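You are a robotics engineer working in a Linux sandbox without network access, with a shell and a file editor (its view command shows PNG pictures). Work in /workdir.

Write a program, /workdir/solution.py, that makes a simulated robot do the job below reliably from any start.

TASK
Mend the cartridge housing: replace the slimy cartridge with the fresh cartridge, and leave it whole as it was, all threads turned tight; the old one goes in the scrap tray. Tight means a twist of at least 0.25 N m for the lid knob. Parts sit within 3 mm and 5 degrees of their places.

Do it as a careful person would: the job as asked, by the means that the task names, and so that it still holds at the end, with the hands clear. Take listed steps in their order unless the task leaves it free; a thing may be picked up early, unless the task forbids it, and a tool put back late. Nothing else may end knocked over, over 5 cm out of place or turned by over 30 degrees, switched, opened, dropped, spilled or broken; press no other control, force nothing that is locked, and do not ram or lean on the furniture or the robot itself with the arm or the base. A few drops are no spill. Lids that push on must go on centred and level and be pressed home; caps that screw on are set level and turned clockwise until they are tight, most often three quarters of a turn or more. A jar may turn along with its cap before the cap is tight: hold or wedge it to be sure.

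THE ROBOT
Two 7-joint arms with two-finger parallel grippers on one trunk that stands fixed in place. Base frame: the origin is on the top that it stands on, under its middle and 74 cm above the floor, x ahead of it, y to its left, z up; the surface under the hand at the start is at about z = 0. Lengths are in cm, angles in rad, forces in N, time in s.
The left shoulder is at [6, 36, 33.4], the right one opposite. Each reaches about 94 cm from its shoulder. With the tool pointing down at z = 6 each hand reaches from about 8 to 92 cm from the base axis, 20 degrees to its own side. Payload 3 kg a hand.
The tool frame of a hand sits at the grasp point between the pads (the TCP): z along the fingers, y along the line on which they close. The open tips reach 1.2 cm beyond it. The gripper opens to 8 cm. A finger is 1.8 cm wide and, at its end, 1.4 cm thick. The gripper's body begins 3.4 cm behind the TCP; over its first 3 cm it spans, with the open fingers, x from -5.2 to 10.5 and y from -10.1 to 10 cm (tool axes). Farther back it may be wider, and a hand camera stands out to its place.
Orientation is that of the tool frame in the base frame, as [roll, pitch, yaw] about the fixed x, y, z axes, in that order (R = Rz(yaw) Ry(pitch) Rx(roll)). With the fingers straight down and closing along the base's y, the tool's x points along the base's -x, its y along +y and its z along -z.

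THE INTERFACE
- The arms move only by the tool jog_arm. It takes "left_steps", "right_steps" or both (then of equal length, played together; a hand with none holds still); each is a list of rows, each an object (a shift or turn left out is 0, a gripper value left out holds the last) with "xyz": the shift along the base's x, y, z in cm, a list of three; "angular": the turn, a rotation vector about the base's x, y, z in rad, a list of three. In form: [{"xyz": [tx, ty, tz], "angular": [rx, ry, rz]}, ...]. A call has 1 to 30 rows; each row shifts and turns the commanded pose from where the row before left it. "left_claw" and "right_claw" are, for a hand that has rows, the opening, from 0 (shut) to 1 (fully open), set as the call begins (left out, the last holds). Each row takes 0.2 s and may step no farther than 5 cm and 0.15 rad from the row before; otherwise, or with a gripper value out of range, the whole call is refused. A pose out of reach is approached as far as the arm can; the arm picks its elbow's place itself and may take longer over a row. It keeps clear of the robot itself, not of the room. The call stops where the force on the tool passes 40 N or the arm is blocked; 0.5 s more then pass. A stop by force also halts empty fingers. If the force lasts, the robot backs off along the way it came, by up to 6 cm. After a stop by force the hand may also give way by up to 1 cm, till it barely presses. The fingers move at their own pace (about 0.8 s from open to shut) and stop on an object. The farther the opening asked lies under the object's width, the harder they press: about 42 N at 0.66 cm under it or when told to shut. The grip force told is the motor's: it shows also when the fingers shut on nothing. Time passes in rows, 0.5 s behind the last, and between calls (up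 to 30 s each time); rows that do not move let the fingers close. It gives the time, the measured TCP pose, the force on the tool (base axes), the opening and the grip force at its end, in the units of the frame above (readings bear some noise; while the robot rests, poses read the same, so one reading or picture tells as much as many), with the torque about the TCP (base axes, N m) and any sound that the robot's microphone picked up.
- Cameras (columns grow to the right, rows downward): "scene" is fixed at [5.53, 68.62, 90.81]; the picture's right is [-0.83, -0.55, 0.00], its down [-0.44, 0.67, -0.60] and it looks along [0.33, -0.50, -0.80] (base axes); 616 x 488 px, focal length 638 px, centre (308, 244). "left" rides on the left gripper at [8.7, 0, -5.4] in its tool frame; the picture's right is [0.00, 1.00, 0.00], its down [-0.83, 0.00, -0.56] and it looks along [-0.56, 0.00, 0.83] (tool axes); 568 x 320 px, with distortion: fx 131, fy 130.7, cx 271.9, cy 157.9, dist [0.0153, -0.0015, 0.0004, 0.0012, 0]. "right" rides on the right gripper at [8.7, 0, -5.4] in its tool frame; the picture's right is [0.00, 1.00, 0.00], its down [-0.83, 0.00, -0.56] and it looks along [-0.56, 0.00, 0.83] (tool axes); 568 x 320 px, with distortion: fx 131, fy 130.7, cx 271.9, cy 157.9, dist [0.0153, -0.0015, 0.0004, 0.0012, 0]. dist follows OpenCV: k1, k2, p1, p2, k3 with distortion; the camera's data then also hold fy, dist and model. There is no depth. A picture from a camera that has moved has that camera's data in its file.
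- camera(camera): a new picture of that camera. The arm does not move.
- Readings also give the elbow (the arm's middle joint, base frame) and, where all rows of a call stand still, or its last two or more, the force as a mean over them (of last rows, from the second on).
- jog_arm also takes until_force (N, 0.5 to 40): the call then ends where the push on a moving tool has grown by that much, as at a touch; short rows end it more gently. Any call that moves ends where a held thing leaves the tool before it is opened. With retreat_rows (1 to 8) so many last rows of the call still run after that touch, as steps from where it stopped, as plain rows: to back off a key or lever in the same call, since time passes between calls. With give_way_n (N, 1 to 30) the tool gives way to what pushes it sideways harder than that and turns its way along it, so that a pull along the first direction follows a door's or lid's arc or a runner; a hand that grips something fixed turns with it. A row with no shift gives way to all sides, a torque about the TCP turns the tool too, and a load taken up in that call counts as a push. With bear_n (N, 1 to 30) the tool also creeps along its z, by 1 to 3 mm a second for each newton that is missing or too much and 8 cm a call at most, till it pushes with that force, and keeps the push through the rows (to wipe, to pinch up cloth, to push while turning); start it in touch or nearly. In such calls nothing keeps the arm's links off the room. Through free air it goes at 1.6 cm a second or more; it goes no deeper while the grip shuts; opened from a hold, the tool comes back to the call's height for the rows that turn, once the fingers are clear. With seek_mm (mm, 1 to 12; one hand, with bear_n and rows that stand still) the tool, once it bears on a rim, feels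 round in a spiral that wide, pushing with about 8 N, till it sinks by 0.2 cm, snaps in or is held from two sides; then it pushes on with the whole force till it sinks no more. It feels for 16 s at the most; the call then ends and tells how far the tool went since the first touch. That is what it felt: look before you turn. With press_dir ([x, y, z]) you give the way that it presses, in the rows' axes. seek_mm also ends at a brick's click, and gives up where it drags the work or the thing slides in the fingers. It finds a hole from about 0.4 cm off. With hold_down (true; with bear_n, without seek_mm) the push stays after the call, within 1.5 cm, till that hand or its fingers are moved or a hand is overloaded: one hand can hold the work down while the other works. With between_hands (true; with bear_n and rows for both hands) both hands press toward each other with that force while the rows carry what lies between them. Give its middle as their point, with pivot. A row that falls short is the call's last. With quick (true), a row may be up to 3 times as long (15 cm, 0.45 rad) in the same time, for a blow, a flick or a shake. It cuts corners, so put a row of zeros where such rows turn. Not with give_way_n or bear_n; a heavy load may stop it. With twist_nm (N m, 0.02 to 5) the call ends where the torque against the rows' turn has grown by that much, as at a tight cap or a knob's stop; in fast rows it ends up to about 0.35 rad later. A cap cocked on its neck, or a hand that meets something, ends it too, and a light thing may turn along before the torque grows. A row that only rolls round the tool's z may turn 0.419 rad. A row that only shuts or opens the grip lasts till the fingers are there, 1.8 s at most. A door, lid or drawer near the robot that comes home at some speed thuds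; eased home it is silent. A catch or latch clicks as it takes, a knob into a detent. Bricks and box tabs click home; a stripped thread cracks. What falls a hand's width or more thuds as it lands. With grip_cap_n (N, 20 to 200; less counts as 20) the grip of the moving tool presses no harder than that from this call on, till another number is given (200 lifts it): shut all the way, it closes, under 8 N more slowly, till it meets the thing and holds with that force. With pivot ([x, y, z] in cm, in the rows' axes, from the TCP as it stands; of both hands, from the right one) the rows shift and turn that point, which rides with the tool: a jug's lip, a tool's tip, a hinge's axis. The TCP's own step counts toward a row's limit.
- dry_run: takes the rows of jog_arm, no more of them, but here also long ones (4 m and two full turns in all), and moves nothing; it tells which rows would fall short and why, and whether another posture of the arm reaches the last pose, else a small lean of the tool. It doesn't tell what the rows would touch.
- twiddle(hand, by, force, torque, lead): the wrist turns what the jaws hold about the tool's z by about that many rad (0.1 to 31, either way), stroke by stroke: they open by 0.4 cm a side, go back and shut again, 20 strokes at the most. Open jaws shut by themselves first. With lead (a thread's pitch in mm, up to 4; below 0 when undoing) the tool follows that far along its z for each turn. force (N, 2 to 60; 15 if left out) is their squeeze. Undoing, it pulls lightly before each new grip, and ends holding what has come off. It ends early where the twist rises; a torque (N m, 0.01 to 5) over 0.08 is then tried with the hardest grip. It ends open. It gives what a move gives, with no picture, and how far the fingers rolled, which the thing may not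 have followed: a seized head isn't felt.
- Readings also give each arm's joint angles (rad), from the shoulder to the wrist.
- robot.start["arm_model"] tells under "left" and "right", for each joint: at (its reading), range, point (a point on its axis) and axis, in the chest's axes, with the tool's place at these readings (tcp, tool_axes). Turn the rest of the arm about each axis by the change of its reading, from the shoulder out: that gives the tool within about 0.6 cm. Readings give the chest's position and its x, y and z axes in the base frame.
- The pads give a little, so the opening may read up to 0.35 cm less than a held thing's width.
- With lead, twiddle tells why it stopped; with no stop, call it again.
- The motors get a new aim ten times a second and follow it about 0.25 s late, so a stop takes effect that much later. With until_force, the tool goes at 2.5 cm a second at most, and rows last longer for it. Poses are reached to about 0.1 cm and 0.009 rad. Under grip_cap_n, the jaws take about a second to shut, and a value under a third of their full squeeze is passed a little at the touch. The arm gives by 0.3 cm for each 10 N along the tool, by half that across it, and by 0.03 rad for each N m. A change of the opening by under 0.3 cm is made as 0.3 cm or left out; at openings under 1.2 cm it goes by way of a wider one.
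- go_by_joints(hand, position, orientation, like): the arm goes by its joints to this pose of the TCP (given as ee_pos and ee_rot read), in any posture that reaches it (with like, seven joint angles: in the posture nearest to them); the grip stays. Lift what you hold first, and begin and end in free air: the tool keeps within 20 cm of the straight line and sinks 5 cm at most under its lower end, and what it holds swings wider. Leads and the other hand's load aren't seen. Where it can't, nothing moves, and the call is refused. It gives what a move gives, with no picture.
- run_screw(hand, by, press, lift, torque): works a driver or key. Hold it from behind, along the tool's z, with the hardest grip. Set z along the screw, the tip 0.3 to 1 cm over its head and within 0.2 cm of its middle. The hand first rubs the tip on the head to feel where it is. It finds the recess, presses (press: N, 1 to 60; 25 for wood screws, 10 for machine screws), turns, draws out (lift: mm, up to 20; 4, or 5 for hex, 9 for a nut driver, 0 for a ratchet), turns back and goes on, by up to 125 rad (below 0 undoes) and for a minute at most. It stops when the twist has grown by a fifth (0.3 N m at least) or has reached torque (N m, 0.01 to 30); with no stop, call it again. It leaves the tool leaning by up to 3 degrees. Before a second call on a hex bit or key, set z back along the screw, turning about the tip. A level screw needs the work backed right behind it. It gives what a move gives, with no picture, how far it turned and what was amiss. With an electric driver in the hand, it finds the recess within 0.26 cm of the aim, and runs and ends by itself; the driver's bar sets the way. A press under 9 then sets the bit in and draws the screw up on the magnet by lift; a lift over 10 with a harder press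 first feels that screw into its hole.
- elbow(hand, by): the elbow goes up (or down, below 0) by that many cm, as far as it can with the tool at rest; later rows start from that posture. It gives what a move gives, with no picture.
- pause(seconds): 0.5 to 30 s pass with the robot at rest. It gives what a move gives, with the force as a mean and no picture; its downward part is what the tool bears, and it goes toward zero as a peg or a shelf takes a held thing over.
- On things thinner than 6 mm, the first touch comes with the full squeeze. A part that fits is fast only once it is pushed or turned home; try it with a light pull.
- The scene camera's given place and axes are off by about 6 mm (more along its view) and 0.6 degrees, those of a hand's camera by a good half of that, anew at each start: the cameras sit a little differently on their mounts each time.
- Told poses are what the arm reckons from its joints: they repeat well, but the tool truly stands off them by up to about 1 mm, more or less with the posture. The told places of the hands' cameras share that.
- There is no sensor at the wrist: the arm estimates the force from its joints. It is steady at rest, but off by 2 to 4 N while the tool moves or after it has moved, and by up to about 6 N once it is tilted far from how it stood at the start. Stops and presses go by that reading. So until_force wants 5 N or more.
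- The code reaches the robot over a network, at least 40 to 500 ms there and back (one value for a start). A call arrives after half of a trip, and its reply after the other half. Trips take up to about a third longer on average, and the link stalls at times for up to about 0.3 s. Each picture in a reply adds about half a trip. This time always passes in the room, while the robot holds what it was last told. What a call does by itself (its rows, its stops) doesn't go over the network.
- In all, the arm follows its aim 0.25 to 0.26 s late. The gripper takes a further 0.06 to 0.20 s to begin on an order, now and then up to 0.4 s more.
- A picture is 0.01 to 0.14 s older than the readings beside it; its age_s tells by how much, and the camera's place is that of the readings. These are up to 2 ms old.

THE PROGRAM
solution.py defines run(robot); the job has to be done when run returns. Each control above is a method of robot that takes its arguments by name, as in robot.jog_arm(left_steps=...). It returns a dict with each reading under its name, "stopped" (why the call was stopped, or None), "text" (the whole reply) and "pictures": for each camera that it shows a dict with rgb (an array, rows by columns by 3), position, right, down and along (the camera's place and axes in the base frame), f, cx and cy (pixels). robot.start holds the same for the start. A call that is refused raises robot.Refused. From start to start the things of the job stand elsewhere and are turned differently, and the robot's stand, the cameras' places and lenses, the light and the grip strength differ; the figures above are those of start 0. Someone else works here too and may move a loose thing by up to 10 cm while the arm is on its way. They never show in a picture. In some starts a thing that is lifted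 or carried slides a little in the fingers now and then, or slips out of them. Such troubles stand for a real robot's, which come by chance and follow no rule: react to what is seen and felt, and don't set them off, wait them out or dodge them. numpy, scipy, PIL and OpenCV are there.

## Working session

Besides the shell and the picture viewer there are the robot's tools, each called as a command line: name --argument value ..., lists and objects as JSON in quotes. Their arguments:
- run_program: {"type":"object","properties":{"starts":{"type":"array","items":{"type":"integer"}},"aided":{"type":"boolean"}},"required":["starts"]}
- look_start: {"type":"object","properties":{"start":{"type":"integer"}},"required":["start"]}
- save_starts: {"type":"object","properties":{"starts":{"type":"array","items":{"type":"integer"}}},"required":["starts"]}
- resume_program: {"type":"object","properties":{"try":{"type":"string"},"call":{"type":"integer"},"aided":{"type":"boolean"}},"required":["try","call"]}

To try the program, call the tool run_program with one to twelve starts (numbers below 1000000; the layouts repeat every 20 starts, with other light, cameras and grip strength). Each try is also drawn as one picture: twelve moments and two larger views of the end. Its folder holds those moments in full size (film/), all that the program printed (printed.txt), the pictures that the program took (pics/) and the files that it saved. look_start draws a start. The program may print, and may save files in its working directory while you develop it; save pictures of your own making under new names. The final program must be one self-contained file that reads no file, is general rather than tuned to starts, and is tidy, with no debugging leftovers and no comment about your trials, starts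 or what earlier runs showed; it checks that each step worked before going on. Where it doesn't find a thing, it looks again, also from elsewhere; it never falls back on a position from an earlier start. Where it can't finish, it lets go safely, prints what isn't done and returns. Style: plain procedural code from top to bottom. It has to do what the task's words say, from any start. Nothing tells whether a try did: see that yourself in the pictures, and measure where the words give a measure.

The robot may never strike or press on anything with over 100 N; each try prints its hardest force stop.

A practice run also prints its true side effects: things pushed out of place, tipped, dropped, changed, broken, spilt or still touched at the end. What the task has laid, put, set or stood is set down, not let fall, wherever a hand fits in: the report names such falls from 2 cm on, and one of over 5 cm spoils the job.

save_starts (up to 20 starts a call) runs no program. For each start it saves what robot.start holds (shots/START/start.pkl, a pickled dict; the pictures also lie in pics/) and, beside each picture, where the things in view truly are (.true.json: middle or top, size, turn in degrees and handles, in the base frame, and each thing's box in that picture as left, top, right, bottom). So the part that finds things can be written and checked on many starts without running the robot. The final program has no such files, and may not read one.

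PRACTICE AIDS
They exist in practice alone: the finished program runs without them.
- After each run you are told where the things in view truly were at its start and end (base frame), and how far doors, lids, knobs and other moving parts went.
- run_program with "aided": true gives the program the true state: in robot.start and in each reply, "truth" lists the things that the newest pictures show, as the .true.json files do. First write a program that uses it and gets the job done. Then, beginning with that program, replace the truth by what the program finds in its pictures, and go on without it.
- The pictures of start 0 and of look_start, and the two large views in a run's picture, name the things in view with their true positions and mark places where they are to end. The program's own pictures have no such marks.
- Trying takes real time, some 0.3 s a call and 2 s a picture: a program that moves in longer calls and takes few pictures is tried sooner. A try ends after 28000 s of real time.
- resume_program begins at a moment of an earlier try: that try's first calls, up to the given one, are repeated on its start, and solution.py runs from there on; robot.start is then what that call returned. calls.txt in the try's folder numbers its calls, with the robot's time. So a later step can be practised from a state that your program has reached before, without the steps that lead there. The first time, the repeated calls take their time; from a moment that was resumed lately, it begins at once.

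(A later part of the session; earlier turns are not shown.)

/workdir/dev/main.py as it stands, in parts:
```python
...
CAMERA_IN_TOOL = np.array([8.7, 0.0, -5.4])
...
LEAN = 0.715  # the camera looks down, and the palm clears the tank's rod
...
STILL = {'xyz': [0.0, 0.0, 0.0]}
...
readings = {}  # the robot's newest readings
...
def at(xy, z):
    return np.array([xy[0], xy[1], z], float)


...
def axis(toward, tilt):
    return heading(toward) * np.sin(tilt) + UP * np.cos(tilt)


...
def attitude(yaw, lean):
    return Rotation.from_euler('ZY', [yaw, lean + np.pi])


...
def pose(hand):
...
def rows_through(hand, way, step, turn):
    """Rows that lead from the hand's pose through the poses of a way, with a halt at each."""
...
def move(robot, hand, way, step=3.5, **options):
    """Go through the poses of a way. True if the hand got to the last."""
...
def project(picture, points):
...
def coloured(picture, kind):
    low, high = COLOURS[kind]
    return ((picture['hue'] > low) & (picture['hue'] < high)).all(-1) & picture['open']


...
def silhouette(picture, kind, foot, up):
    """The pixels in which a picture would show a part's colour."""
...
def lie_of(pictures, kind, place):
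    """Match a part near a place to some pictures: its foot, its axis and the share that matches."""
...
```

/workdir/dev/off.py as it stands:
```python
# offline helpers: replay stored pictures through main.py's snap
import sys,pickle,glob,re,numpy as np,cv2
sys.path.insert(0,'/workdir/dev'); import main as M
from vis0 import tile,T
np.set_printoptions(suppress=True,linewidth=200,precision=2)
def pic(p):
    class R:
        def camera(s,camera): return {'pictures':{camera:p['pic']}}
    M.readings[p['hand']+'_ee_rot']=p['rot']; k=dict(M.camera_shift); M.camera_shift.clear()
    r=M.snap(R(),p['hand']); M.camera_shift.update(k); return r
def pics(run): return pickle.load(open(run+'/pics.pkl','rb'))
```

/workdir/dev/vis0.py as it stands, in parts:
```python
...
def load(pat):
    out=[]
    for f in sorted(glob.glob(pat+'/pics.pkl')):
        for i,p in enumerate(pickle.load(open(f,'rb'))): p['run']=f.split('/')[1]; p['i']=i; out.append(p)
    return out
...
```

```bash
cd /workdir; cat > /tmp/l4.py <<'E'
import sys,time; sys.path.insert(0,'/workdir/dev')
from off import *
P=pics('runs/025_start9'); kind='old cartridge'; idx=[36,37,40]
Q=[pic(P[i]) for i in idx]
t=[x for i in idx for x in P[i]['truth'] if x['name']=='slimy cartridge']; print(t)
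c=np.array(t[0]['centre'])
foot,up,share=M.lie_of(Q,kind,M.at(c,0)); print(foot,up,share)
u2=M.axis(np.radians(80),np.pi/2); f2=c-u2*6.25
rows=[]
for f,u in((foot,up),(f2,u2)):
    r=[]
    for q in Q:
        im=np.clip(q['rgb']*130,0,255).astype(np.uint8)[...,::-1].copy()
        d=M.silhouette(q,kind,f,u)>0; m=M.coloured(q,kind)
        print((d&q['open']).sum(),(d&m).sum(),end=' | ')
        im[d&m]=(255,255,255); im[d&~m]=(0,0,255); im[~d&m]=(255,0,255)
        a,b=M.project(q,c[None]); a,b=int(a[0]),int(b[0]); r.append(cv2.resize(im[b-55:b+55,a-65:a+65],None,fx=4,fy=4,interpolation=0))
    rows.append(np.hstack(r)); print()
cv2.imwrite('/tmp/a.png',np.vstack(rows))
E
python3 /tmp/l4.py
```

```text
[{'name': 'slimy cartridge', 'centre': [17.0, 15.9, 5.0], 'size': [9.6, 9.6, 12.5], 'yaw': 170.0, 'tilt': 90, 'foot_top_z': [-0.8, 10.9]}, {'name': 'slimy cartridge', 'centre': [17.0, 15.9, 5.0], 'size': [9.6, 9.6, 12.5], 'yaw': 170.0, 'tilt': 90, 'foot_top_z': [-0.8, 10.9]}, {'name': 'slimy cartridge', 'centre': [17.0, 15.9, 5.0], 'size': [9.6, 9.6, 12.5], 'yaw': 170.0, 'tilt': 90, 'foot_top_z': [-0.8, 10.9]}]
[18.97 23.45  4.76] [-0.23 -0.97 -0.  ] 0.5928038613426941
990 418 | 649 467 | 640 466 | 
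859 255 | 654 0 | 640 0 | 
```

View /tmp/a.png

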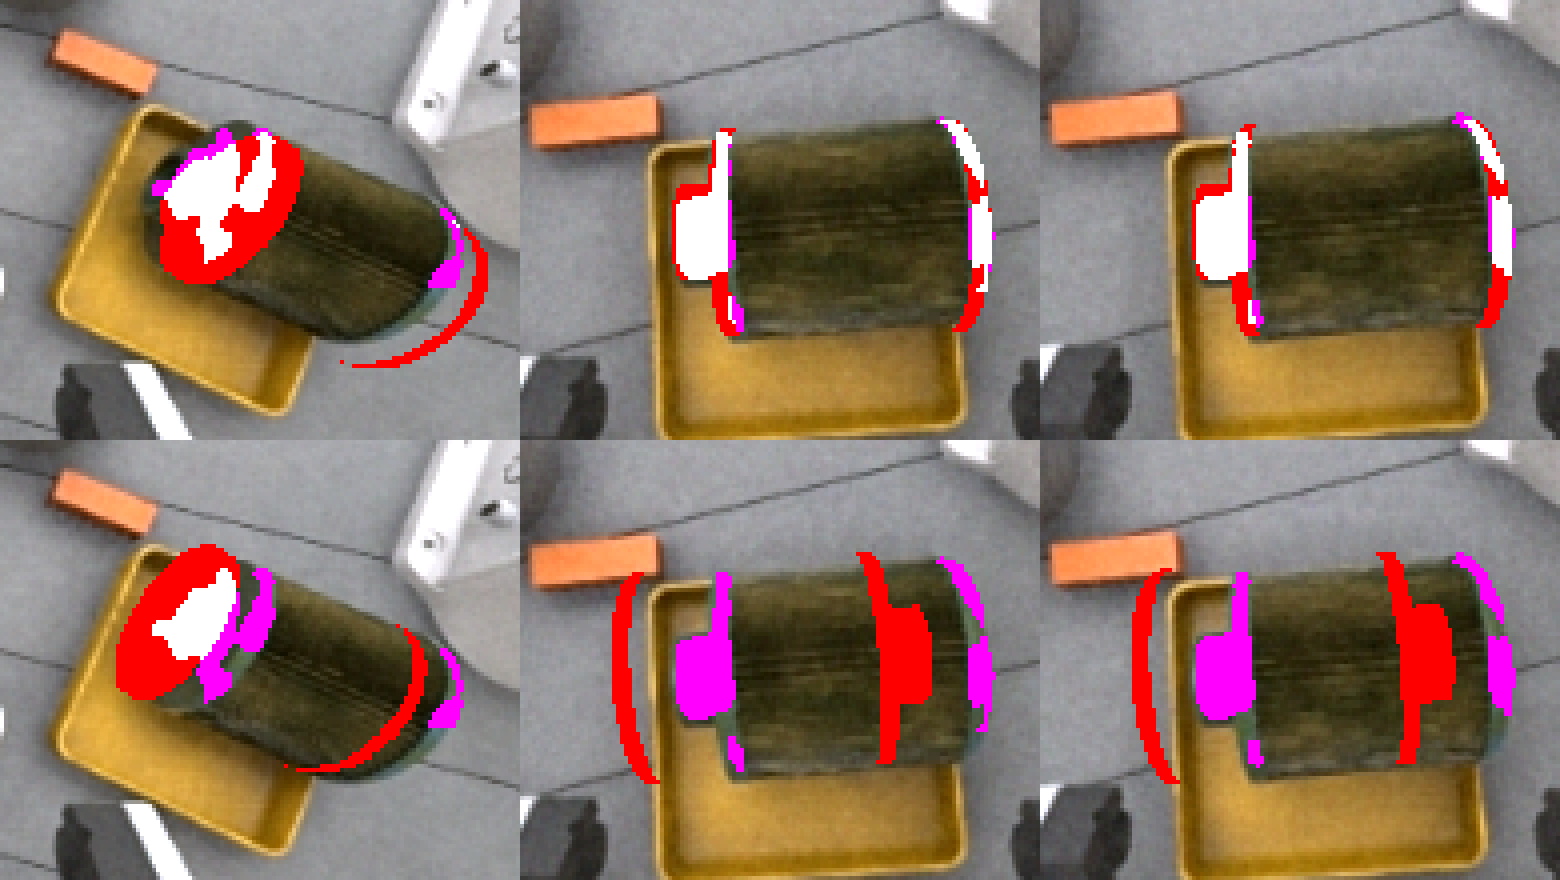

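```bash
cd /workdir; awk '$1>=500' runs/025_start9/log.txt | cut -c1-230 | head -50; python3 - <<'E'
import pickle
P=pickle.load(open('runs/025_start9/pics.pkl','rb'))
for i in range(30,44): print(i,P[i]['hand'],P[i]['pic']['position'].round(2),P[i]['pic'].get('age_s'),[(x['name'],x['centre'],x['yaw']) for x in P[i]['truth'] if x['name'] in('scrap tray','slimy cartridge')])
E
```

```text
 500.6   feel_down  left ([23.61, 12.22, 26.22],-0.26,0.71) -> True at ([23.63, 12.19, 26.27],-0.26,0.72) j56 [0.138, 1.475] gap 8.0 F [-1.5, -0.8, 0.1]  thud
 500.6   snap 34 left [21.52, 14.12, 35.7] -0.26
 500.6   best_guess (pic) tray 25.00 -> (0.91,[20.75, 13.0, 0.0]) 
 500.6   measure pic tray [20.75, 13.0, 0.0] -> ([20.69, 12.94, 0.0],0.00) 
 500.6  find -> True where [20.69, 12.94, 0.0] err [0.69, 1.44, 0.0] tilt 0
 500.6  > find  old cartridge left
 500.6   best_way  left  None -0.26 -> (([23.63, 12.19, 26.27],-0.26,0.72),([27.57, -11.55, 26.22],-0.52,0.71),([27.57, -11.55, 26.22],-0.52,0.71)) 
 503.6   snap 35 left [25.92, -9.11, 35.6] -0.53
 503.6   best_guess (pic) old cartridge 25.00 -> (1.00,[26.25, -8.75, 2.0]) 
 503.6   measure pic old cartridge [26.25, -8.75, 2.0] -> ([25.93, -8.8, 2.2],-0.15) 
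 503.6  find -> True where [25.93, -8.8, 2.0] err [0.93, 1.2, 0.0] tilt 0
 503.6  > shift  left old cartridge [20.69, 12.94, 0.4]
 503.6   > pick  left old cartridge [0.0, 0.0, 1.0]
 503.6    > surround  left old cartridge [0.0, 0.0, 1.0]
 503.6      unreachable ([25.93, -9.3, 36.15],-1.57,0.71)
 503.6      unreachable ([25.8, -9.28, 36.15],-1.83,0.71)
 503.6      unreachable ([25.68, -9.23, 36.15],-2.09,0.71)
 503.6      unreachable ([25.58, -9.15, 36.15],-2.36,0.71)
 503.6      unreachable ([25.5, -9.05, 36.15],-2.62,0.71)
 503.6     best_way  left  old cartridge -0.53 -> (([27.52, -11.52, 26.18],-0.53,0.71),([26.37, -8.55, 22.7],0.52,0.71),([26.37, -8.55, 14.15],0.52,0.71),([26.37, -8.55, 36.15],0.52,0.71)) 
 512.1     feel_down  left ([26.37, -8.55, 14.15],0.52,0.71) -> True at ([26.36, -8.67, 14.11],0.52,0.71) j56 [1.175, 1.131] gap 6.4 F [0.2, 0.3, 0.5]  thud
 513.2    surround -> True at ([26.01, -8.7, 14.22],0.53,0.71) j56 [1.175, 1.124] gap 6.4 F [1.0, 0.8, 0.0]  thud
 515.0   pick -> True at ([26.06, -8.75, 14.32],0.53,0.71) j56 [1.18, 1.119] gap 4.16 F [1.8, -0.9, 3.3]  thud
 521.1  shift -> False 
 521.1  > find  old cartridge None
 526.5    ELBOW {'hand': 'left', 'by': 30} [-11.88, 61.9, 41.9] ([27.94, 61.83, 45.12],0.00,-0.00)
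 528.0   best_way  right  None -0.00 -> (([28.07, -61.9, 45.05],-0.00,-0.00),([28.29, -5.18, 26.22],0.26,0.71),([28.29, -5.18, 26.22],0.26,0.71)) 
 533.1   snap 36 right [25.18, -5.74, 35.83] 0.26
 533.1   best_guess (pic) old cartridge 25.00 -> (0.45,[18.25, 14.75, 0.0]) 
 533.1   measure pic old cartridge [18.25, 14.75, 0.0] -> None 
 538.2   best_way  left  None 0.00 -> (([27.98, 61.84, 45.11],0.00,0.00),([21.18, 13.97, 30.0],-0.26,0.71),([21.18, 13.97, 19.72],-0.26,0.71)) 
 547.8   feel_down  left ([21.18, 13.97, 19.72],-0.26,0.71) -> True at ([21.23, 14.0, 19.72],-0.26,0.72) j56 [0.129, 1.279] gap 8.0 F [-1.5, -0.6, 0.4]  thud
 547.8   snap 37 left [19.05, 15.98, 29.18] -0.26
 547.8   best_guess (pic) old cartridge 25.00 -> (0.25,[17.75, 17.0, 0.0]) 
 552.7    ELBOW {'hand': 'left', 'by': 30} [-12.1, 61.79, 41.89] ([27.95, 62.05, 44.99],-0.00,-0.00)
 554.2   best_way  right  None 0.00 -> (([28.07, -62.11, 45.05],-0.00,0.00),([48.32, -24.0, 45.94],0.00,0.35),([48.32, -24.0, 45.94],0.00,0.35)) 
 558.2   snap 38 right [41.99, -23.75, 53.88] 0.00
 558.2   best_way  right  None 0.00 -> (([48.3, -23.94, 45.96],0.00,0.35),([46.32, 8.0, 45.94],0.00,0.35),([46.32, 8.0, 45.94],0.00,0.35)) 
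 561.8   snap 39 right [40.12, 8.17, 53.86] 0.00
 561.8   best_guess (pic,pic) old cartridge 200.00 -> (0.44,[17.75, 15.0, 0.0]) 
 567.6   best_way  left  None -0.00 -> (([27.98, 62.01, 45.0],-0.00,-0.01),([20.68, 14.22, 30.0],-0.26,0.71),([20.68, 14.22, 19.72],-0.26,0.71)) 
 577.2   feel_down  left ([20.68, 14.22, 19.72],-0.26,0.71) -> True at ([20.74, 14.29, 19.77],-0.26,0.72) j56 [0.127, 1.279] gap 8.0 F [-1.3, -0.4, 0.9]  thud
 577.2   snap 40 left [18.58, 16.2, 29.2] -0.26
 577.2   best_guess (pic) old cartridge 25.00 -> (0.30,[18.0, 17.0, 0.0]) 
 582.1    ELBOW {'hand': 'left', 'by': 30} [-12.08, 61.82, 42.02] ([27.89, 61.98, 45.01],0.01,-0.00)
 583.6   best_way  right  None 0.00 -> (([27.89, -62.0, 45.1],-0.00,-0.00),([38.32, -34.0, 45.94],0.00,0.35),([38.32, -34.0, 45.94],0.00,0.35)) 
 586.8   snap 41 right [31.94, -33.74, 53.83] 0.00
 586.8   best_way  right  None 0.00 -> (([38.32, -33.96, 45.96],0.00,0.34),([36.11, 5.64, 45.94],0.26,0.35),([36.11, 5.64, 45.94],0.26,0.35)) 
 590.8   snap 42 right [30.01, 4.21, 53.88] 0.26
 590.8   best_guess (pic,pic) old cartridge 200.00 -> (0.42,[17.75, 15.75, 0.0]) 
30 left [21.39 14.14 35.64] 0.016 [('slimy cartridge', [25.0, -10.0, 8.3], -90.0), ('scrap tray', [20.0, 11.5, 1.5], -95.0)]
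31 left [26.06 -9.17 35.62] 0.035 [('slimy cartridge', [25.0, -10.0, 8.3], -90.0), ('scrap tray', [20.0, 11.5, 1.5], -95.0)]
32 right [25.87 -8.61 35.95] 0.034 [('slimy cartridge', [25.0, -10.0, 8.3], -90.0), ('scrap tray', [20.0, 11.5, 1.5], -95.0)]
33 right [24.8  -9.8  35.86] 0.033 [('slimy cartridge', [25.0, -10.0, 8.3], -90.0), ('scrap tray', [20.0, 11.5, 1.5], -95.0)]
34 left [21.52 14.12 35.7 ] 0.015 [('slimy cartridge', [25.0, -10.0, 8.3], -90.0), ('scrap tray', [20.0, 11.5, 1.5], -95.0)]
35 left [25.92 -9.11 35.6 ] 0.034 [('slimy cartridge', [25.0, -10.0, 8.3], -90.0), ('scrap tray', [20.0, 11.5, 1.5], -95.0)]
36 right [25.18 -5.74 35.83] 0.025 [('slimy cartridge', [17.0, 15.9, 5.0], 170.0), ('scrap tray', [19.1, 14.6, 1.5], -101.0)]
37 left [19.05 15.98 29.18] 0.046 [('slimy cartridge', [17.0, 15.9, 5.0], 170.0), ('scrap tray', [19.1, 14.6, 1.5], -101.0)]
38 right [ 41.99 -23.75  53.88] 0.025 [('slimy cartridge', [17.0, 15.9, 5.0], 170.0)]
39 right [40.12  8.17 53.86] 0.016 [('slimy cartridge', [17.0, 15.9, 5.0], 170.0)]
40 left [18.58 16.2  29.2 ] 0.03 [('slimy cartridge', [17.0, 15.9, 5.0], 170.0), ('scrap tray', [19.1, 14.6, 1.5], -101.0)]
41 right [ 31.94 -33.74  53.83] 0.046 [('slimy cartridge', [17.0, 15.9, 5.0], 170.0)]
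42 right [30.01  4.21 53.88] 0.017 [('slimy cartridge', [17.0, 15.9, 5.0], 170.0)]
43 left [18.6  16.84 29.17] 0.037 [('slimy cartridge', [17.0, 15.9, 5.0], 170.0), ('scrap tray', [19.1, 14.6, 1.5], -101.0)]
```

```bash
cd /workdir; awk '$1>=390 && $1<=500' runs/025_start9/log.txt | grep -v feel_down | cut -c1-210 | head -70; echo; grep -h "calibrate ->" runs/02[035]*/log.txt | awk '{print $5,$6,$7}' | tr '\n' ' '
```

```text
 390.3   snap 23 left [26.0, -9.17, 35.6] -0.52
 390.3   best_guess (pic) old cartridge 25.00 -> (1.00,[26.25, -8.75, 2.0]) 
 390.3   measure pic old cartridge [26.25, -8.75, 2.0] -> ([25.98, -8.8, 2.13],-0.29) 
 390.3  find -> True where [25.98, -8.8, 2.0] err [0.98, 1.2, 0.0] tilt 0
 390.3  > shift  left old cartridge [20.71, 13.02, 0.4]
 390.3   > pick  left old cartridge [0.0, 0.0, 1.0]
 390.3    > surround  left old cartridge [0.0, 0.0, 1.0]
 390.3     best_way  left  old cartridge -0.52 -> (([27.61, -11.59, 26.14],-0.52,0.71),([26.41, -9.05, 22.7],-0.52,0.71),([26.41, -9.05, 14.15],-0.52,0.71),([26.41, -9.05, 36.15],-0.52,0.71)) 
 396.3      move  left (([26.41, -9.05, 14.15],-0.52,0.71)) 1.00 -> False at ([26.42, -9.11, 15.97],-0.52,0.71) j56 [0.595, 1.567] gap 6.4 F [-1.2, 0.0, 1.3] stopped in row 8 (left hand): the force on the tool 
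 397.4      move  left (([26.41, -9.05, 14.15],-0.52,0.71)) 1.00 -> False at ([26.43, -9.08, 15.97],-0.53,0.71) j56 [0.595, 1.569] gap 6.4 F [-0.4, -0.2, 0.1] stopped in row 2 (left hand): the force on the tool
 397.4    surround -> False at ([26.43, -9.08, 15.97],-0.53,0.71) j56 [0.595, 1.569] gap 6.4 F [-0.4, -0.2, 0.1] stopped in row 2 (left hand): the force on the tool changed by as much as was asked; the commande
 398.9   pick -> False at ([26.84, -9.29, 20.95],-0.53,0.72) j56 [0.553, 1.67] gap 6.4 F [-2.3, -0.6, -2.4]  thud
 398.9  shift -> False 
 398.9  > find  old cartridge None
 404.9    ELBOW {'hand': 'left', 'by': 30} [-12.09, 61.8, 42.01] ([28.07, 61.87, 44.92],0.00,-0.01)
 406.3   best_way  right  None 0.00 -> (([28.04, -62.09, 44.95],0.00,-0.00),([28.9, -8.01, 26.22],0.26,0.71),([28.9, -8.01, 26.22],0.26,0.71)) 
 411.2   snap 24 right [25.8, -8.53, 35.9] 0.26
 411.2   best_guess (pic) old cartridge 25.00 -> (1.00,[25.25, -10.25, 2.0]) 
 411.2   measure pic old cartridge [25.25, -10.25, 2.0] -> ([24.98, -10.03, 2.19],-0.27) 
 411.2   best_way  right  None 0.26 -> (([28.87, -7.98, 26.24],0.26,0.72),([27.91, -9.25, 26.22],0.26,0.71),([27.91, -9.25, 26.22],0.26,0.71)) 
 413.0   snap 25 right [24.86, -9.86, 35.88] 0.26
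 413.0   best_guess (pic) old cartridge 25.00 -> (1.00,[25.25, -10.0, 2.0]) 
 413.0   measure pic old cartridge [25.25, -10.0, 2.0] -> ([24.99, -10.07, 2.11],-0.15) 
 413.0  find -> True where [24.99, -10.07, 2.0] err [-0.01, -0.07, 0.0] tilt 0
 413.0  > find  tray None
 417.7   best_way  left  None 0.00 -> (([28.11, 61.86, 44.94],0.00,-0.01),([23.63, 12.24, 30.0],-0.26,0.71),([23.63, 12.24, 26.22],-0.26,0.71)) 
 424.7   snap 26 left [21.43, 14.22, 35.66] -0.26
 424.7   best_guess (pic) tray 25.00 -> (0.91,[20.75, 13.0, 0.0]) 
 424.7   measure pic tray [20.75, 13.0, 0.0] -> ([20.65, 13.0, 0.0],0.00) 
 424.7  find -> True where [20.65, 13.0, 0.0] err [0.65, 1.5, 0.0] tilt 0
 424.7  > find  old cartridge left
 424.7   best_way  left  None -0.26 -> (([23.63, 12.29, 26.23],-0.26,0.71),([27.62, -11.59, 26.22],-0.52,0.71),([27.62, -11.59, 26.22],-0.52,0.71)) 
 427.7   snap 27 left [26.11, -9.14, 35.63] -0.53
 427.7   best_guess (pic) old cartridge 25.00 -> (1.00,[26.25, -8.75, 2.0]) 
 427.7   measure pic old cartridge [26.25, -8.75, 2.0] -> ([25.98, -8.82, 2.12],-0.19) 
 427.7  find -> True where [25.98, -8.82, 2.0] err [0.98, 1.18, 0.0] tilt 0
 427.7  > shift  left old cartridge [20.65, 13.0, 0.4]
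 427.7   > pick  left old cartridge [0.0, 0.0, 1.0]
 427.7    > surround  left old cartridge [0.0, 0.0, 1.0]
 427.7     best_way  left  old cartridge -0.53 -> (([27.62, -11.56, 26.19],-0.53,0.72),([26.23, -9.26, 22.7],-1.05,0.71),([26.23, -9.26, 14.15],-1.05,0.71),([26.23, -9.26, 36.15],-1.05,0.71)) 
 433.9      move  left (([26.23, -9.26, 14.15],-1.05,0.71)) 1.00 -> False at ([26.15, -9.28, 15.97],-1.05,0.71) j56 [0.368, 1.613] gap 6.4 F [-0.8, -0.8, 0.7] stopped in row 8 (left hand): the force on the tool
 434.9      move  left (([26.23, -9.26, 14.15],-1.05,0.71)) 1.00 -> False at ([26.17, -9.3, 15.99],-1.05,0.71) j56 [0.37, 1.614] gap 6.4 F [-1.0, -0.3, 0.9] stopped in row 1 (left hand): the force on the tool c
 434.9    surround -> False at ([26.17, -9.3, 15.99],-1.05,0.71) j56 [0.37, 1.614] gap 6.4 F [-1.0, -0.3, 0.9] stopped in row 1 (left hand): the force on the tool changed by as much as was asked; the commanded 
 436.5   pick -> False at ([26.44, -9.66, 20.98],-1.05,0.72) j56 [0.335, 1.717] gap 6.4 F [-0.2, 1.4, -0.7]  thud
 436.5  shift -> False 
 436.5  > find  old cartridge None
 442.5    ELBOW {'hand': 'left', 'by': 30} [-12.59, 61.21, 42.49] ([27.85, 61.99, 44.93],0.00,-0.00)
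 443.9   best_way  right  None 0.00 -> (([27.89, -61.94, 44.94],0.00,0.00),([28.91, -8.04, 26.22],0.26,0.71),([28.91, -8.04, 26.22],0.26,0.71)) 
 448.8   snap 28 right [25.85, -8.59, 35.89] 0.26
 448.8   best_guess (pic) old cartridge 25.00 -> (1.00,[25.0, -10.0, 2.0]) 
 448.8   measure pic old cartridge [25.0, -10.0, 2.0] -> ([25.02, -10.05, 2.13],0.49) 
 448.8   best_way  right  None 0.26 -> (([28.89, -8.05, 26.22],0.26,0.72),([27.95, -9.27, 26.22],0.26,0.71),([27.95, -9.27, 26.22],0.26,0.71)) 
 450.6   snap 29 right [24.97, -9.84, 35.87] 0.27
 450.6   best_guess (pic) old cartridge 25.00 -> (1.00,[25.25, -10.0, 2.0]) 
 450.6   measure pic old cartridge [25.25, -10.0, 2.0] -> ([24.99, -10.08, 2.15],-0.29) 
 450.6  find -> True where [24.99, -10.08, 2.0] err [-0.01, -0.08, 0.0] tilt 0
 450.6  > find  tray None
 455.3   best_way  left  None -0.00 -> (([27.87, 61.96, 44.92],-0.00,-0.00),([23.58, 12.21, 30.0],-0.26,0.71),([23.58, 12.21, 26.22],-0.26,0.71)) 
 462.2   snap 30 left [21.39, 14.14, 35.64] -0.26
 462.2   best_guess (pic) tray 25.00 -> (0.89,[20.75, 13.0, 0.0]) 
 462.2   measure pic tray [20.75, 13.0, 0.0] -> ([20.69, 13.01, 0.0],0.00) 
 462.2  find -> True where [20.69, 13.01, 0.0] err [0.69, 1.51, 0.0] tilt 0
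 462.2  > find  old cartridge left
 462.2   best_way  left  None -0.26 -> (([23.58, 12.21, 26.23],-0.26,0.71),([27.61, -11.6, 26.22],-0.52,0.71),([27.61, -11.6, 26.22],-0.52,0.71)) 
 465.3   snap 31 left [26.06, -9.17, 35.62] -0.52
 465.3   best_guess (pic) old cartridge 25.00 -> (1.00,[26.25, -8.75, 2.0]) 
 465.3   measure pic old cartridge [26.25, -8.75, 2.0] -> ([25.98, -8.83, 2.11],-0.06) 
 465.3  find -> True where [25.98, -8.83, 2.0] err [0.98, 1.17, 0.0] tilt 0
 465.3  > shift  left old cartridge [20.69, 13.01, 0.4]
 465.3   > pick  left old cartridge [0.0, 0.0, 1.0]

[-0.39, 0.02, 0.28] [-0.58, 0.25, 0.84] [-0.07, 0.45, -0.67] [-0.39, 0.02, 0.05] [0.02, 0.19, -0.15] [0.1, 0.46, 0.05] [0.07, 0.24, 0.17] [-0.58, -0.13, 0.07] [-0.24, -0.14, -0.25] [-0.34, 0.04, 0.03] [-0.16, 0.02, 0.1] [-0.23, 0.01, 0.37] [-0.09, 0.35, -0.13] [0.38, -0.02, -0.18] [-0.26, 0.2, -0.07] [0.03, 0.29, 0.06] [-0.46, -0.23, 0.07] [-0.24, 0.33, 0.37] [-0.48, 0.34, 0.54] [-0.3, 0.34, 0.27] [-0.13, 0.13, -0.31] [-0.26, -0.25, 0.32] [0.23, 0.01, 0.05] [-0.38, 0.02, 0.27] [-0.59, 0.25, 0.84] [-0.08, 0.44, -0.67] [0.35, 0.36, 0.03] [-0.39, 0.01, 0.05] [0.02, 0.19, -0.15] [0.02, -0.09, -0.12] [-0.24, 0.05, 0.49] [-0.09, 0.21, 0.19] [0.35, 0.23, -0.4] [-0.42, -0.2, -0.09] [-0.07, 0.21, 0.18] [0.51, -0.07, -0.1] [-0.38, 0.37, -0.07] [-0.04, 0.02, -0.04] [-0.08, 0.2, -0.28] [0.03, 0.4, -0.28] [-0.33, 0.14, 0.07] [0.33, 0.12, -0.34] [-0.28, -0.23, 0.15] [-0.27, -0.25, 0.33] [0.22, -0.01, 0.05] [-0.05, 0.33, 0.13] [-0.32, -0.18, 0.14] [-0.39, 0.02, 0.28] [-0.58, 0.27, 0.83] [-0.1, 0.46, -0.67] [0.1, 0.46, 0.05] [-0.58, -0.13, 0.07] [-0.34, 0.04, 0.02] [-0.17, 0.02, 0.12] [-0.22, 0.01, 0.35] [0.03, 0.3, 0.06] [-0.49, -0.24, 0.05] [-0.24, 0.32, 0.37] [-0.48, 0.31, 0.54] [-0.07, 0.03, -0.04] [-0.09, 0.23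, -0.29] [0.03, 0.38, -0.28] [-0.33, 0.69, 0.07] [-0.28, 0.32, 0.26] [-0.06, 0.32, 0.1] [-0.56, 1.29, -0.07] 
```

```bash
cd /workdir; awk '$1>=350 && $1<=391' runs/025_start9/log.txt | grep -v feel_down | cut -c1-210 | head -70; grep "calibrate ->" runs/02[35]*/log.txt | cut -c1-100
```

```text
 350.4   snap 19 left [25.59, -12.43, 35.7] -2.62
 350.4   best_guess (pic) old cartridge 25.00 -> (0.97,[25.75, -11.5, 2.0]) 
 350.4   measure pic old cartridge [25.75, -11.5, 2.0] -> ([25.42, -11.39, 2.1],0.46) 
 350.4  find -> True where [25.42, -11.39, 2.0] err [0.42, -1.39, 0.0] tilt 0
 350.4  > shift  left old cartridge [20.46, 10.17, 0.4]
 350.4   > pick  left old cartridge [0.0, 0.0, 1.0]
 350.4    > surround  left old cartridge [0.0, 0.0, 1.0]
 350.4      unreachable ([24.99, -11.64, 36.15],-2.62,0.71)
 350.4      unreachable ([25.07, -11.74, 36.15],-2.36,0.71)
 350.4      unreachable ([25.17, -11.82, 36.15],-2.09,0.71)
 350.4      unreachable ([25.29, -11.87, 36.15],-1.83,0.71)
 350.4      unreachable ([25.42, -11.89, 36.15],-1.57,0.71)
 350.4      unreachable ([25.55, -11.87, 36.15],-1.31,0.71)
 350.4      unreachable ([25.67, -11.82, 36.15],-1.05,0.71)
 350.4      unreachable ([25.78, -11.74, 36.15],-0.79,0.71)
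 350.4      unreachable ([25.86, -11.64, 36.15],-0.52,0.71)
 350.4      unreachable ([25.91, -11.52, 36.15],-0.26,0.71)
 350.4      unreachable ([25.92, -11.39, 36.15],0.00,0.71)
 350.4      unreachable ([25.91, -11.26, 36.15],0.26,0.71)
 350.4     best_way  left  old cartridge -2.62 -> (([22.73, -12.62, 26.29],-2.62,0.71),([24.94, -11.52, 22.7],-2.88,0.71),([24.94, -11.52, 14.15],-2.88,0.71),([24.94, -11.52, 36.15],-2.88,0.71)) 
 357.0      move  left (([24.94, -11.52, 14.15],-2.88,0.71)) 1.00 -> False at ([24.96, -11.61, 15.96],-2.88,0.72) j56 [-0.696, 0.791] gap 6.4 F [0.0, -1.0, 2.7] stopped in row 8 (left hand): the force on the to
 358.1      move  left (([24.94, -11.52, 14.15],-2.88,0.71)) 1.00 -> False at ([24.87, -11.57, 15.94],-2.88,0.72) j56 [-0.689, 0.792] gap 6.4 F [-2.1, -0.5, 3.2] stopped in row 2 (left hand): the force on the t
 358.1    surround -> False at ([24.87, -11.57, 15.94],-2.88,0.72) j56 [-0.689, 0.792] gap 6.4 F [-2.1, -0.5, 3.2] stopped in row 2 (left hand): the force on the tool changed by as much as was asked; the comman
 359.6   pick -> False at ([24.51, -11.57, 20.92],-2.89,0.72) j56 [-0.752, 0.901] gap 6.4 F [-1.4, -1.2, -3.1]  thud
 359.6  shift -> False 
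 359.6  > find  old cartridge None
 367.6    ELBOW {'hand': 'left', 'by': 30} [-12.6, 61.23, 42.7] ([27.83, 62.02, 45.11],0.00,0.00)
 369.0   best_way  right  None -0.00 -> (([28.03, -62.06, 45.12],-0.00,0.00),([28.35, -10.61, 26.22],0.26,0.71),([28.35, -10.61, 26.22],0.26,0.71)) 
 373.6   snap 20 right [25.28, -11.11, 35.89] 0.26
 373.6   best_guess (pic) old cartridge 25.00 -> (0.99,[25.25, -10.0, 2.0]) 
 373.6   measure pic old cartridge [25.25, -10.0, 2.0] -> ([24.99, -10.08, 2.24],-0.29) 
 373.6  find -> True where [24.99, -10.08, 2.0] err [-0.01, -0.08, 0.0] tilt 0
 373.6  > find  tray None
 378.3   best_way  left  None -0.00 -> (([27.88, 61.99, 45.13],-0.00,-0.00),([23.39, 9.39, 30.0],-0.26,0.71),([23.39, 9.39, 26.22],-0.26,0.71)) 
 385.5   snap 21 left [21.3, 11.31, 35.67] -0.26
 385.5   best_guess (pic) tray 25.00 -> (0.91,[20.75, 13.0, 0.0]) 
 385.5   measure pic tray [20.75, 13.0, 0.0] -> ([20.7, 12.94, 0.0],0.00) 
 385.5   best_way  left  None -0.26 -> (([23.44, 9.41, 26.23],-0.26,0.72),([23.62, 12.16, 26.22],-0.26,0.71),([23.62, 12.16, 26.22],-0.26,0.71)) 
 387.3   snap 22 left [21.45, 14.1, 35.66] -0.27
 387.3   best_guess (pic) tray 25.00 -> (0.92,[20.75, 13.0, 0.0]) 
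 387.3   measure pic tray [20.75, 13.0, 0.0] -> ([20.71, 13.02, 0.0],0.00) 
 387.3  find -> True where [20.71, 13.02, 0.0] err [0.71, 1.52, 0.0] tilt 0
 387.3  > find  old cartridge left
 387.3   best_way  left  None -0.27 -> (([23.57, 12.16, 26.22],-0.27,0.72),([27.61, -11.59, 26.22],-0.52,0.71),([27.61, -11.59, 26.22],-0.52,0.71)) 
 390.3   snap 23 left [26.0, -9.17, 35.6] -0.52
 390.3   best_guess (pic) old cartridge 25.00 -> (1.00,[26.25, -8.75, 2.0]) 
 390.3   measure pic old cartridge [26.25, -8.75, 2.0] -> ([25.98, -8.8, 2.13],-0.29) 
 390.3  find -> True where [25.98, -8.8, 2.0] err [0.98, 1.2, 0.0] tilt 0
 390.3  > shift  left old cartridge [20.71, 13.02, 0.4]
 390.3   > pick  left old cartridge [0.0, 0.0, 1.0]
 390.3    > surround  left old cartridge [0.0, 0.0, 1.0]
 390.3     best_way  left  old cartridge -0.52 -> (([27.61, -11.59, 26.14],-0.52,0.71),([26.41, -9.05, 22.7],-0.52,0.71),([26.41, -9.05, 14.15],-0.52,0.71),([26.41, -9.05, 36.15],-0.52,0.71)) 
runs/023_start0/log.txt:  20.5   calibrate -> None [-0.38, 0.02, 0.27]
runs/023_start0/log.txt: 272.5   calibrate -> None [-0.59, 0.25, 0.84]
runs/023_start1/log.txt:  24.2   calibrate -> None [-0.08, 0.44, -0.67]
runs/023_start1/log.txt: 337.0   calibrate -> None [0.35, 0.36, 0.03]
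runs/023_start10/log.txt:  24.5   calibrate -> None [-0.39, 0.01, 0.05]
runs/023_start10/log.txt: 288.9   calibrate -> None [0.02, 0.19, -0.15]
runs/023_start12/log.txt:  28.4   calibrate -> None [0.02, -0.09, -0.12]
runs/023_start12/log.txt: 308.4   calibrate -> None [-0.24, 0.05, 0.49]
runs/023_start14/log.txt:  22.4   calibrate -> None [-0.09, 0.21, 0.19]
runs/023_start14/log.txt: 262.4   calibrate -> None [0.35, 0.23, -0.4]
runs/023_start18/log.txt:  25.2   calibrate -> None [-0.42, -0.2, -0.09]
runs/023_start18/log.txt: 289.4   calibrate -> None [-0.07, 0.21, 0.18]
runs/023_start19/log.txt:  24.3   calibrate -> None [0.51, -0.07, -0.1]
runs/023_start19/log.txt: 292.5   calibrate -> None [-0.38, 0.37, -0.07]
runs/023_start4/log.txt:  24.4   calibrate -> None [-0.04, 0.02, -0.04]
runs/023_start4/log.txt: 270.2   calibrate -> None [-0.08, 0.2, -0.28]
runs/023_start5/log.txt:  24.5   calibrate -> None [0.03, 0.4, -0.28]
runs/023_start5/log.txt: 271.8   calibrate -> None [-0.33, 0.14, 0.07]
runs/023_start6/log.txt:  22.4   calibrate -> None [0.33, 0.12, -0.34]
runs/023_start6/log.txt: 271.5   calibrate -> None [-0.28, -0.23, 0.15]
runs/023_start8/log.txt:  24.0   calibrate -> None [-0.27, -0.25, 0.33]
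runs/023_start8/log.txt: 281.7   calibrate -> None [0.22, -0.01, 0.05]
runs/023_start9/log.txt:  24.9   calibrate -> None [-0.05, 0.33, 0.13]
runs/023_start9/log.txt: 270.5   calibrate -> None [-0.32, -0.18, 0.14]
runs/025_start0/log.txt:  20.6   calibrate -> None [-0.39, 0.02, 0.28]
runs/025_start0/log.txt: 264.1   calibrate -> None [-0.58, 0.27, 0.83]
runs/025_start1/log.txt:  24.5   calibrate -> None [-0.1, 0.46, -0.67]
runs/025_start11/log.txt:  27.9   calibrate -> None [0.1, 0.46, 0.05]
runs/025_start13/log.txt:  22.4   calibrate -> None [-0.58, -0.13, 0.07]
runs/025_start15/log.txt:  23.6   calibrate -> None [-0.34, 0.04, 0.02]
runs/025_start15/log.txt: 313.9   calibrate -> None [-0.17, 0.02, 0.12]
runs/025_start16/log.txt:  24.3   calibrate -> None [-0.22, 0.01, 0.35]
runs/025_start2/log.txt:  22.5   calibrate -> None [0.03, 0.3, 0.06]
runs/025_start2/log.txt: 459.8   calibrate -> None [-0.49, -0.24, 0.05]
runs/025_start3/log.txt:  22.9   calibrate -> None [-0.24, 0.32, 0.37]
runs/025_start3/log.txt: 362.6   calibrate -> None [-0.48, 0.31, 0.54]
runs/025_start4/log.txt:  24.4   calibrate -> None [-0.07, 0.03, -0.04]
runs/025_start4/log.txt: 263.2   calibrate -> None [-0.09, 0.23, -0.29]
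runs/025_start5/log.txt:  26.2   calibrate -> None [0.03, 0.38, -0.28]
runs/025_start5/log.txt: 349.4   calibrate -> None [-0.33, 0.69, 0.07]
runs/025_start7/log.txt:  32.4   calibrate -> None [-0.28, 0.32, 0.26]
runs/025_start9/log.txt:  27.1   calibrate -> None [-0.06, 0.32, 0.1]
runs/025_start9/log.txt: 342.9   calibrate -> None [-0.56, 1.29, -0.07]
```

```bash
cd /workdir; for s in 9 5; do grep -A60 "> calibrate  left" runs/025_start$s/log.txt | sed '/calibrate ->/q' | grep -v feel_down | cut -c1-210 | awk '/unreachable/{n++; next}{if(n)print "   ..."n" unreachable"; n=0; print}'; done; grep -A60 "> calibrate  left" runs/023_start9/log.txt | sed '/calibrate ->/q' | grep -v feel_down | cut -c1-210|grep -v unreach
```

```text
 320.2   > calibrate  left
 325.5     ELBOW {'hand': 'right', 'by': 30} [-16.01, -47.71, 54.5] ([28.01, -62.08, 45.1],-0.00,0.00)
   ...2 unreachable
 327.5    best_way  left  None -2.28 -> (([28.03, 61.93, 44.92],0.00,0.00),([22.37, -11.53, 30.0],-2.62,0.71),([22.37, -11.53, 26.22],-2.62,0.71)) 
 334.1     ELBOW {'hand': 'left', 'by': 30} [-6.08, 23.79, 61.19] ([22.21, -11.56, 29.89],-2.61,0.71)
 337.8    snap 15 left [24.98, -10.01, 36.0] -2.62
 337.8    best_guess (pic) tank 13.00 -> (0.96,[25.0, -10.0, 0.0]) 
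 337.8    measure pic tank [25.0, -10.0, 0.0] -> ([25.17, -10.03, 0.33],0.41) 
   ...9 unreachable
 337.8    best_way  left  None -1.18 -> (([22.37, -11.54, 26.26],-2.62,0.71),([22.55, -11.54, 26.22],-2.62,0.71),([22.55, -11.54, 26.22],-2.62,0.71)) 
 340.3    snap 16 left [25.15, -10.02, 35.98] -2.61
 340.3    best_guess (pic) tank 13.00 -> (0.95,[25.0, -10.0, 0.0]) 
 340.3    measure pic tank [25.0, -10.0, 0.0] -> ([25.16, -10.02, 0.31],-0.38) 
   ...12 unreachable
 340.3    best_way  left  None -0.08 -> (([22.57, -11.61, 26.25],-2.61,0.71),([22.54, -11.53, 26.22],-2.62,0.71),([22.54, -11.53, 26.22],-2.62,0.71)) 
 342.9    snap 17 left [25.02, -10.04, 35.95] -2.62
 342.9    best_guess (pic) tank 13.00 -> (0.96,[25.0, -10.0, 0.0]) 
 342.9    measure pic tank [25.0, -10.0, 0.0] -> ([25.19, -10.03, 0.31],0.25) 
 342.9   calibrate -> None [-0.56, 1.29, -0.07]
 325.4   > calibrate  left
 331.0     ELBOW {'hand': 'right', 'by': 30} [-15.6, -44.29, 56.49] ([27.95, -61.97, 44.91],-0.00,0.00)
   ...2 unreachable
 332.9    best_way  left  None -2.28 -> (([28.04, 61.94, 44.99],0.00,-0.00),([22.34, -11.49, 30.0],-2.62,0.71),([22.34, -11.49, 26.22],-2.62,0.71)) 
 339.7     ELBOW {'hand': 'left', 'by': 30} [-6.52, 23.7, 61.0] ([22.18, -11.54, 29.98],-2.62,0.72)
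 343.4    snap 19 left [25.09, -9.96, 35.99] -2.62
 343.4    best_guess (pic) tank 13.00 -> (0.96,[25.0, -9.75, 0.0]) 
 343.4    measure pic tank [25.0, -9.75, 0.0] -> ([25.21, -9.73, 0.28],0.50) 
   ...9 unreachable
 343.4    best_way  left  None -1.17 -> (([22.43, -11.51, 26.23],-2.62,0.72),([22.59, -11.24, 26.22],-2.62,0.71),([22.59, -11.24, 26.22],-2.62,0.71)) 
 346.3    snap 20 left [25.22, -9.65, 35.98] -2.62
 346.3    best_guess (pic) tank 13.00 -> (0.94,[25.0, -9.75, 0.0]) 
 346.3    measure pic tank [25.0, -9.75, 0.0] -> ([25.21, -9.72, 0.26],0.38) 
   ...12 unreachable
 346.3    best_way  left  None -0.07 -> (([22.56, -11.22, 26.23],-2.62,0.72),([22.59, -11.24, 26.22],-2.62,0.71),([22.59, -11.24, 26.22],-2.62,0.71)) 
 349.4    snap 21 left [25.23, -9.67, 35.97] -2.62
 349.4    best_guess (pic) tank 13.00 -> (0.94,[25.0, -9.75, 0.0]) 
 349.4    measure pic tank [25.0, -9.75, 0.0] -> ([25.22, -9.72, 0.26],0.30) 
 349.4   calibrate -> None [-0.33, 0.69, 0.07]
 250.0   > calibrate  left
 255.3    best_way  left  None -2.28 -> (([27.96, 61.93, 44.95],0.00,0.00),([22.82, -12.17, 30.0],-2.36,0.71),([22.82, -12.17, 26.22],-2.36,0.71)) 
 263.9    snap 9 left [25.05, -9.99, 35.94] -2.36
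 263.9    best_guess (pic) tank 13.00 -> (0.97,[25.25, -10.0, 0.0]) 
 263.9    measure pic tank [25.25, -10.0, 0.0] -> ([25.2, -9.96, 0.32],-0.51) 
 263.9    best_way  left  None -1.18 -> (([22.89, -12.16, 26.21],-2.36,0.71),([26.71, -12.58, 26.22],-1.05,0.71),([26.71, -12.58, 26.22],-1.05,0.71)) 
 267.9    snap 10 left [25.17, -9.98, 35.99] -1.05
 267.9    best_guess (pic) tank 13.00 -> (0.96,[25.25, -9.75, 0.0]) 
 267.9    measure pic tank [25.25, -9.75, 0.0] -> ([25.03, -9.71, 0.31],-0.49) 
 267.9    best_way  left  None -0.08 -> (([26.73, -12.56, 26.25],-1.05,0.72),([27.66, -11.22, 26.22],-0.52,0.71),([27.66, -11.22, 26.22],-0.52,0.71)) 
 270.5    snap 11 left [24.96, -9.69, 35.89] -0.52
 270.5    best_guess (pic) tank 13.00 -> (0.97,[25.0, -9.75, 0.0]) 
 270.5    measure pic tank [25.0, -9.75, 0.0] -> ([24.92, -9.7, 0.32],-0.50) 
 270.5   calibrate -> None [-0.32, -0.18, 0.14]
```

```bash
cd /workdir; grep -n -E " 33[0-9]\.[0-9] s" runs/025_start9/calls.txt; cat dev/main.py > solution.py; cat >> solution.py <<'E'

def run(robot):
    readings.update(robot.start)
    print(readings['left_joint angles'],readings['left_elbow'],pose('left'))
    print([ (j['range']) for j in robot.start['arm_model']['left']['joints']] if 'arm_model' in robot.start and 'joints' in robot.start['arm_model']['left'] else robot.start.get('arm_model'))
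    for yaw in (-2.36,-2.0,-1.57,-1.05,-0.5,0):
        t=(at((25,-10),36)-attitude(yaw,LEAN).apply(CAMERA_IN_TOOL),yaw,LEAN)
        rows=[row for row in rows_through('left',[t],30.0,0.6) if row is not STILL]
        print(yaw,robot.dry_run(left_steps=rows)['text'])
    t=(at((25,-10),36)-attitude(-1.05,LEAN).apply(CAMERA_IN_TOOL),-1.05,LEAN)
    print(move(robot,'left',[t]),readings['stopped'],pose('left'),readings['left_joint angles'],readings['left_elbow'])
E
```

```text
111:111 334.1 s jog_arm
112:112 335.3 s elbow
113:113 337.8 s jog_arm
114:114 337.8 s camera
115:115 338.0 s dry_run
116:116 338.1 s dry_run
117:117 338.1 s dry_run
118:118 338.2 s dry_run
119:119 338.2 s dry_run
120:120 338.3 s dry_run
121:121 338.4 s dry_run
122:122 338.6 s dry_run
123:123 338.7 s dry_run
124:124 338.8 s dry_run
```

resume_program --try "025_start9" --call 113 --aided true

```text
start 9: the program ran to its end; ended at 339 s after 7 calls; force stops 0; side effects: none; picture: runs/029_start9/film.png
truly, at the start (base frame, cm): fresh cartridge middle [24.5, -37.9, 6.3], turned 1.0 degrees; housing lid middle [25.0, -10.0, 15.6], turned -90.0 degrees; lid knob middle [25.0, -10.0, 19.9], turned -90.0 degrees; scrap top [20.0, 11.5, 0.4], turned -95.0 degrees
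truly, at the end (base frame, cm): fresh cartridge middle [24.5, -37.9, 6.3], turned 1.0 degrees; housing lid middle [50.8, -12.2, 2.9], turned -90.0 degrees; lid knob middle [41.0, -23.6, 1.4], turned 88.0 degrees; slimy cartridge middle [25.0, -10.0, 8.3], turned -90.0 degrees; housing tank middle [25.0, -10.0, 9.9], turned -90.0 degrees; spacer comb middle [8.0, 6.0, 1.0], turned -99.0 degrees; scrap tray middle [20.0, 11.5, 1.5], turned -95.0 degrees; leaflet middle [45.7, 22.6, 13.3], turned -87.0 degrees
48.17, -5.67, 21.13]], 'axis': [[0.0, 0.0, -1.0], [0.5616, 0.8274, 0.0], [-0.0804, 0.0545, -0.9953], [0.7094, 0.7045, -0.0187], [-0.6906, 0.7002, 0.1811], [0.712, 0.7022, -0.0002], [0.0001, 0.0002, 1.0]], 'slides': [False, False, False, False, False, False, False], 'tcp': [48.17, -5.67, 11.13], 'tool_axes': [[-1.0, -0.0002, 0.0001], [-0.0002, 1.0, -0.0002], [-0.0001, -0.0002, -1.0]]}, 'right': {'at': [-0.19949, -0.78557, -0.05236, 2.45917, -0.03718, 1.46677, -0.23265], 'range': [[-2.86234, 2.86234], [-1.72788, 1.72788], [-2.86234, 2.86234], [0.10472, 3.03687], [-2.86234, 2.86234], [-0.57596, 3.12414], [-3.64774, 2.07694]], 'point': [[6.0, -36.0, 0.0], [6.0, -36.0, 0.0], [-15.9, -31.57, 22.35], [-10.28, -33.15, 28.17], [27.64, -42.45, 32.41], [27.64, -42.45, 32.41], [36.21, -44.48, 21.71]], 'axis': [[0.0, 0.0, 1.0], [0.1981, 0.9802, 0.0], [-0.6932, 0.1401, 0.707], [0.2341, 0.9715, 0.037], [0.9679, -0.2293, -0.1033], [0.2306, 0.9731, 0.0], [0.0006, -0.0001, -1.0]], 'slides': [False, False, False, False, False, False, False], 'tcp': [36.22, -44.48, 11.71], 'tool_axes': [[-1.0, 0.0, -0.0006], [0.0, 1.0, -0.0001], [0.0006, -0.0001, -1.0]]}}
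-2.36 left hand would fall short: row 1 (row 1: the arm would meet the other arm; short by 0.5 cm and 0.175 rad; no clear posture reaches the last pose from here; it does with the tool turned by [-0.14, -0.14, -0.175] rad about the base axes)
-2.0 left hand would fall short: row 1, 2 (row 1: the arm would meet the other arm; short by 0.7 cm and 0.227 rad; no clear posture reaches the last pose from here; it does with the tool turned by [0.087, 0.175, 0.175] rad about the base axes)
-1.57 left hand would fall short: row 1, 2 (row 1: the arm would meet the other arm; short by 1.3 cm and 0.436 rad; another posture of the arm reaches the last pose)
-1.05 left hand would fall short: row 1, 2, 3 (row 1: the arm would meet the other arm; short by 1.2 cm and 0.436 rad; another posture of the arm reaches the last pose)
-0.5 left hand would fall short: row 1, 2, 3, 4 (row 1: the arm would meet the other arm; short by 1.1 cm and 0.419 rad; another posture of the arm reaches the last pose)
0 left hand would fall short: row 1, 2, 3, 4, 5 (row 1: the arm would meet the other arm; short by 1.0 cm and 0.419 rad; another posture of the arm reaches the last pose)
False None (array([ 22.57, -11.6 ,  26.24]), np.float64(-2.52598075992836), np.float64(0.7140001365583244)) [-0.564, -0.358, 1.941, 2.122, -0.34, 1.206, -1.002] [-1.61, 22.09, 62.0]
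```

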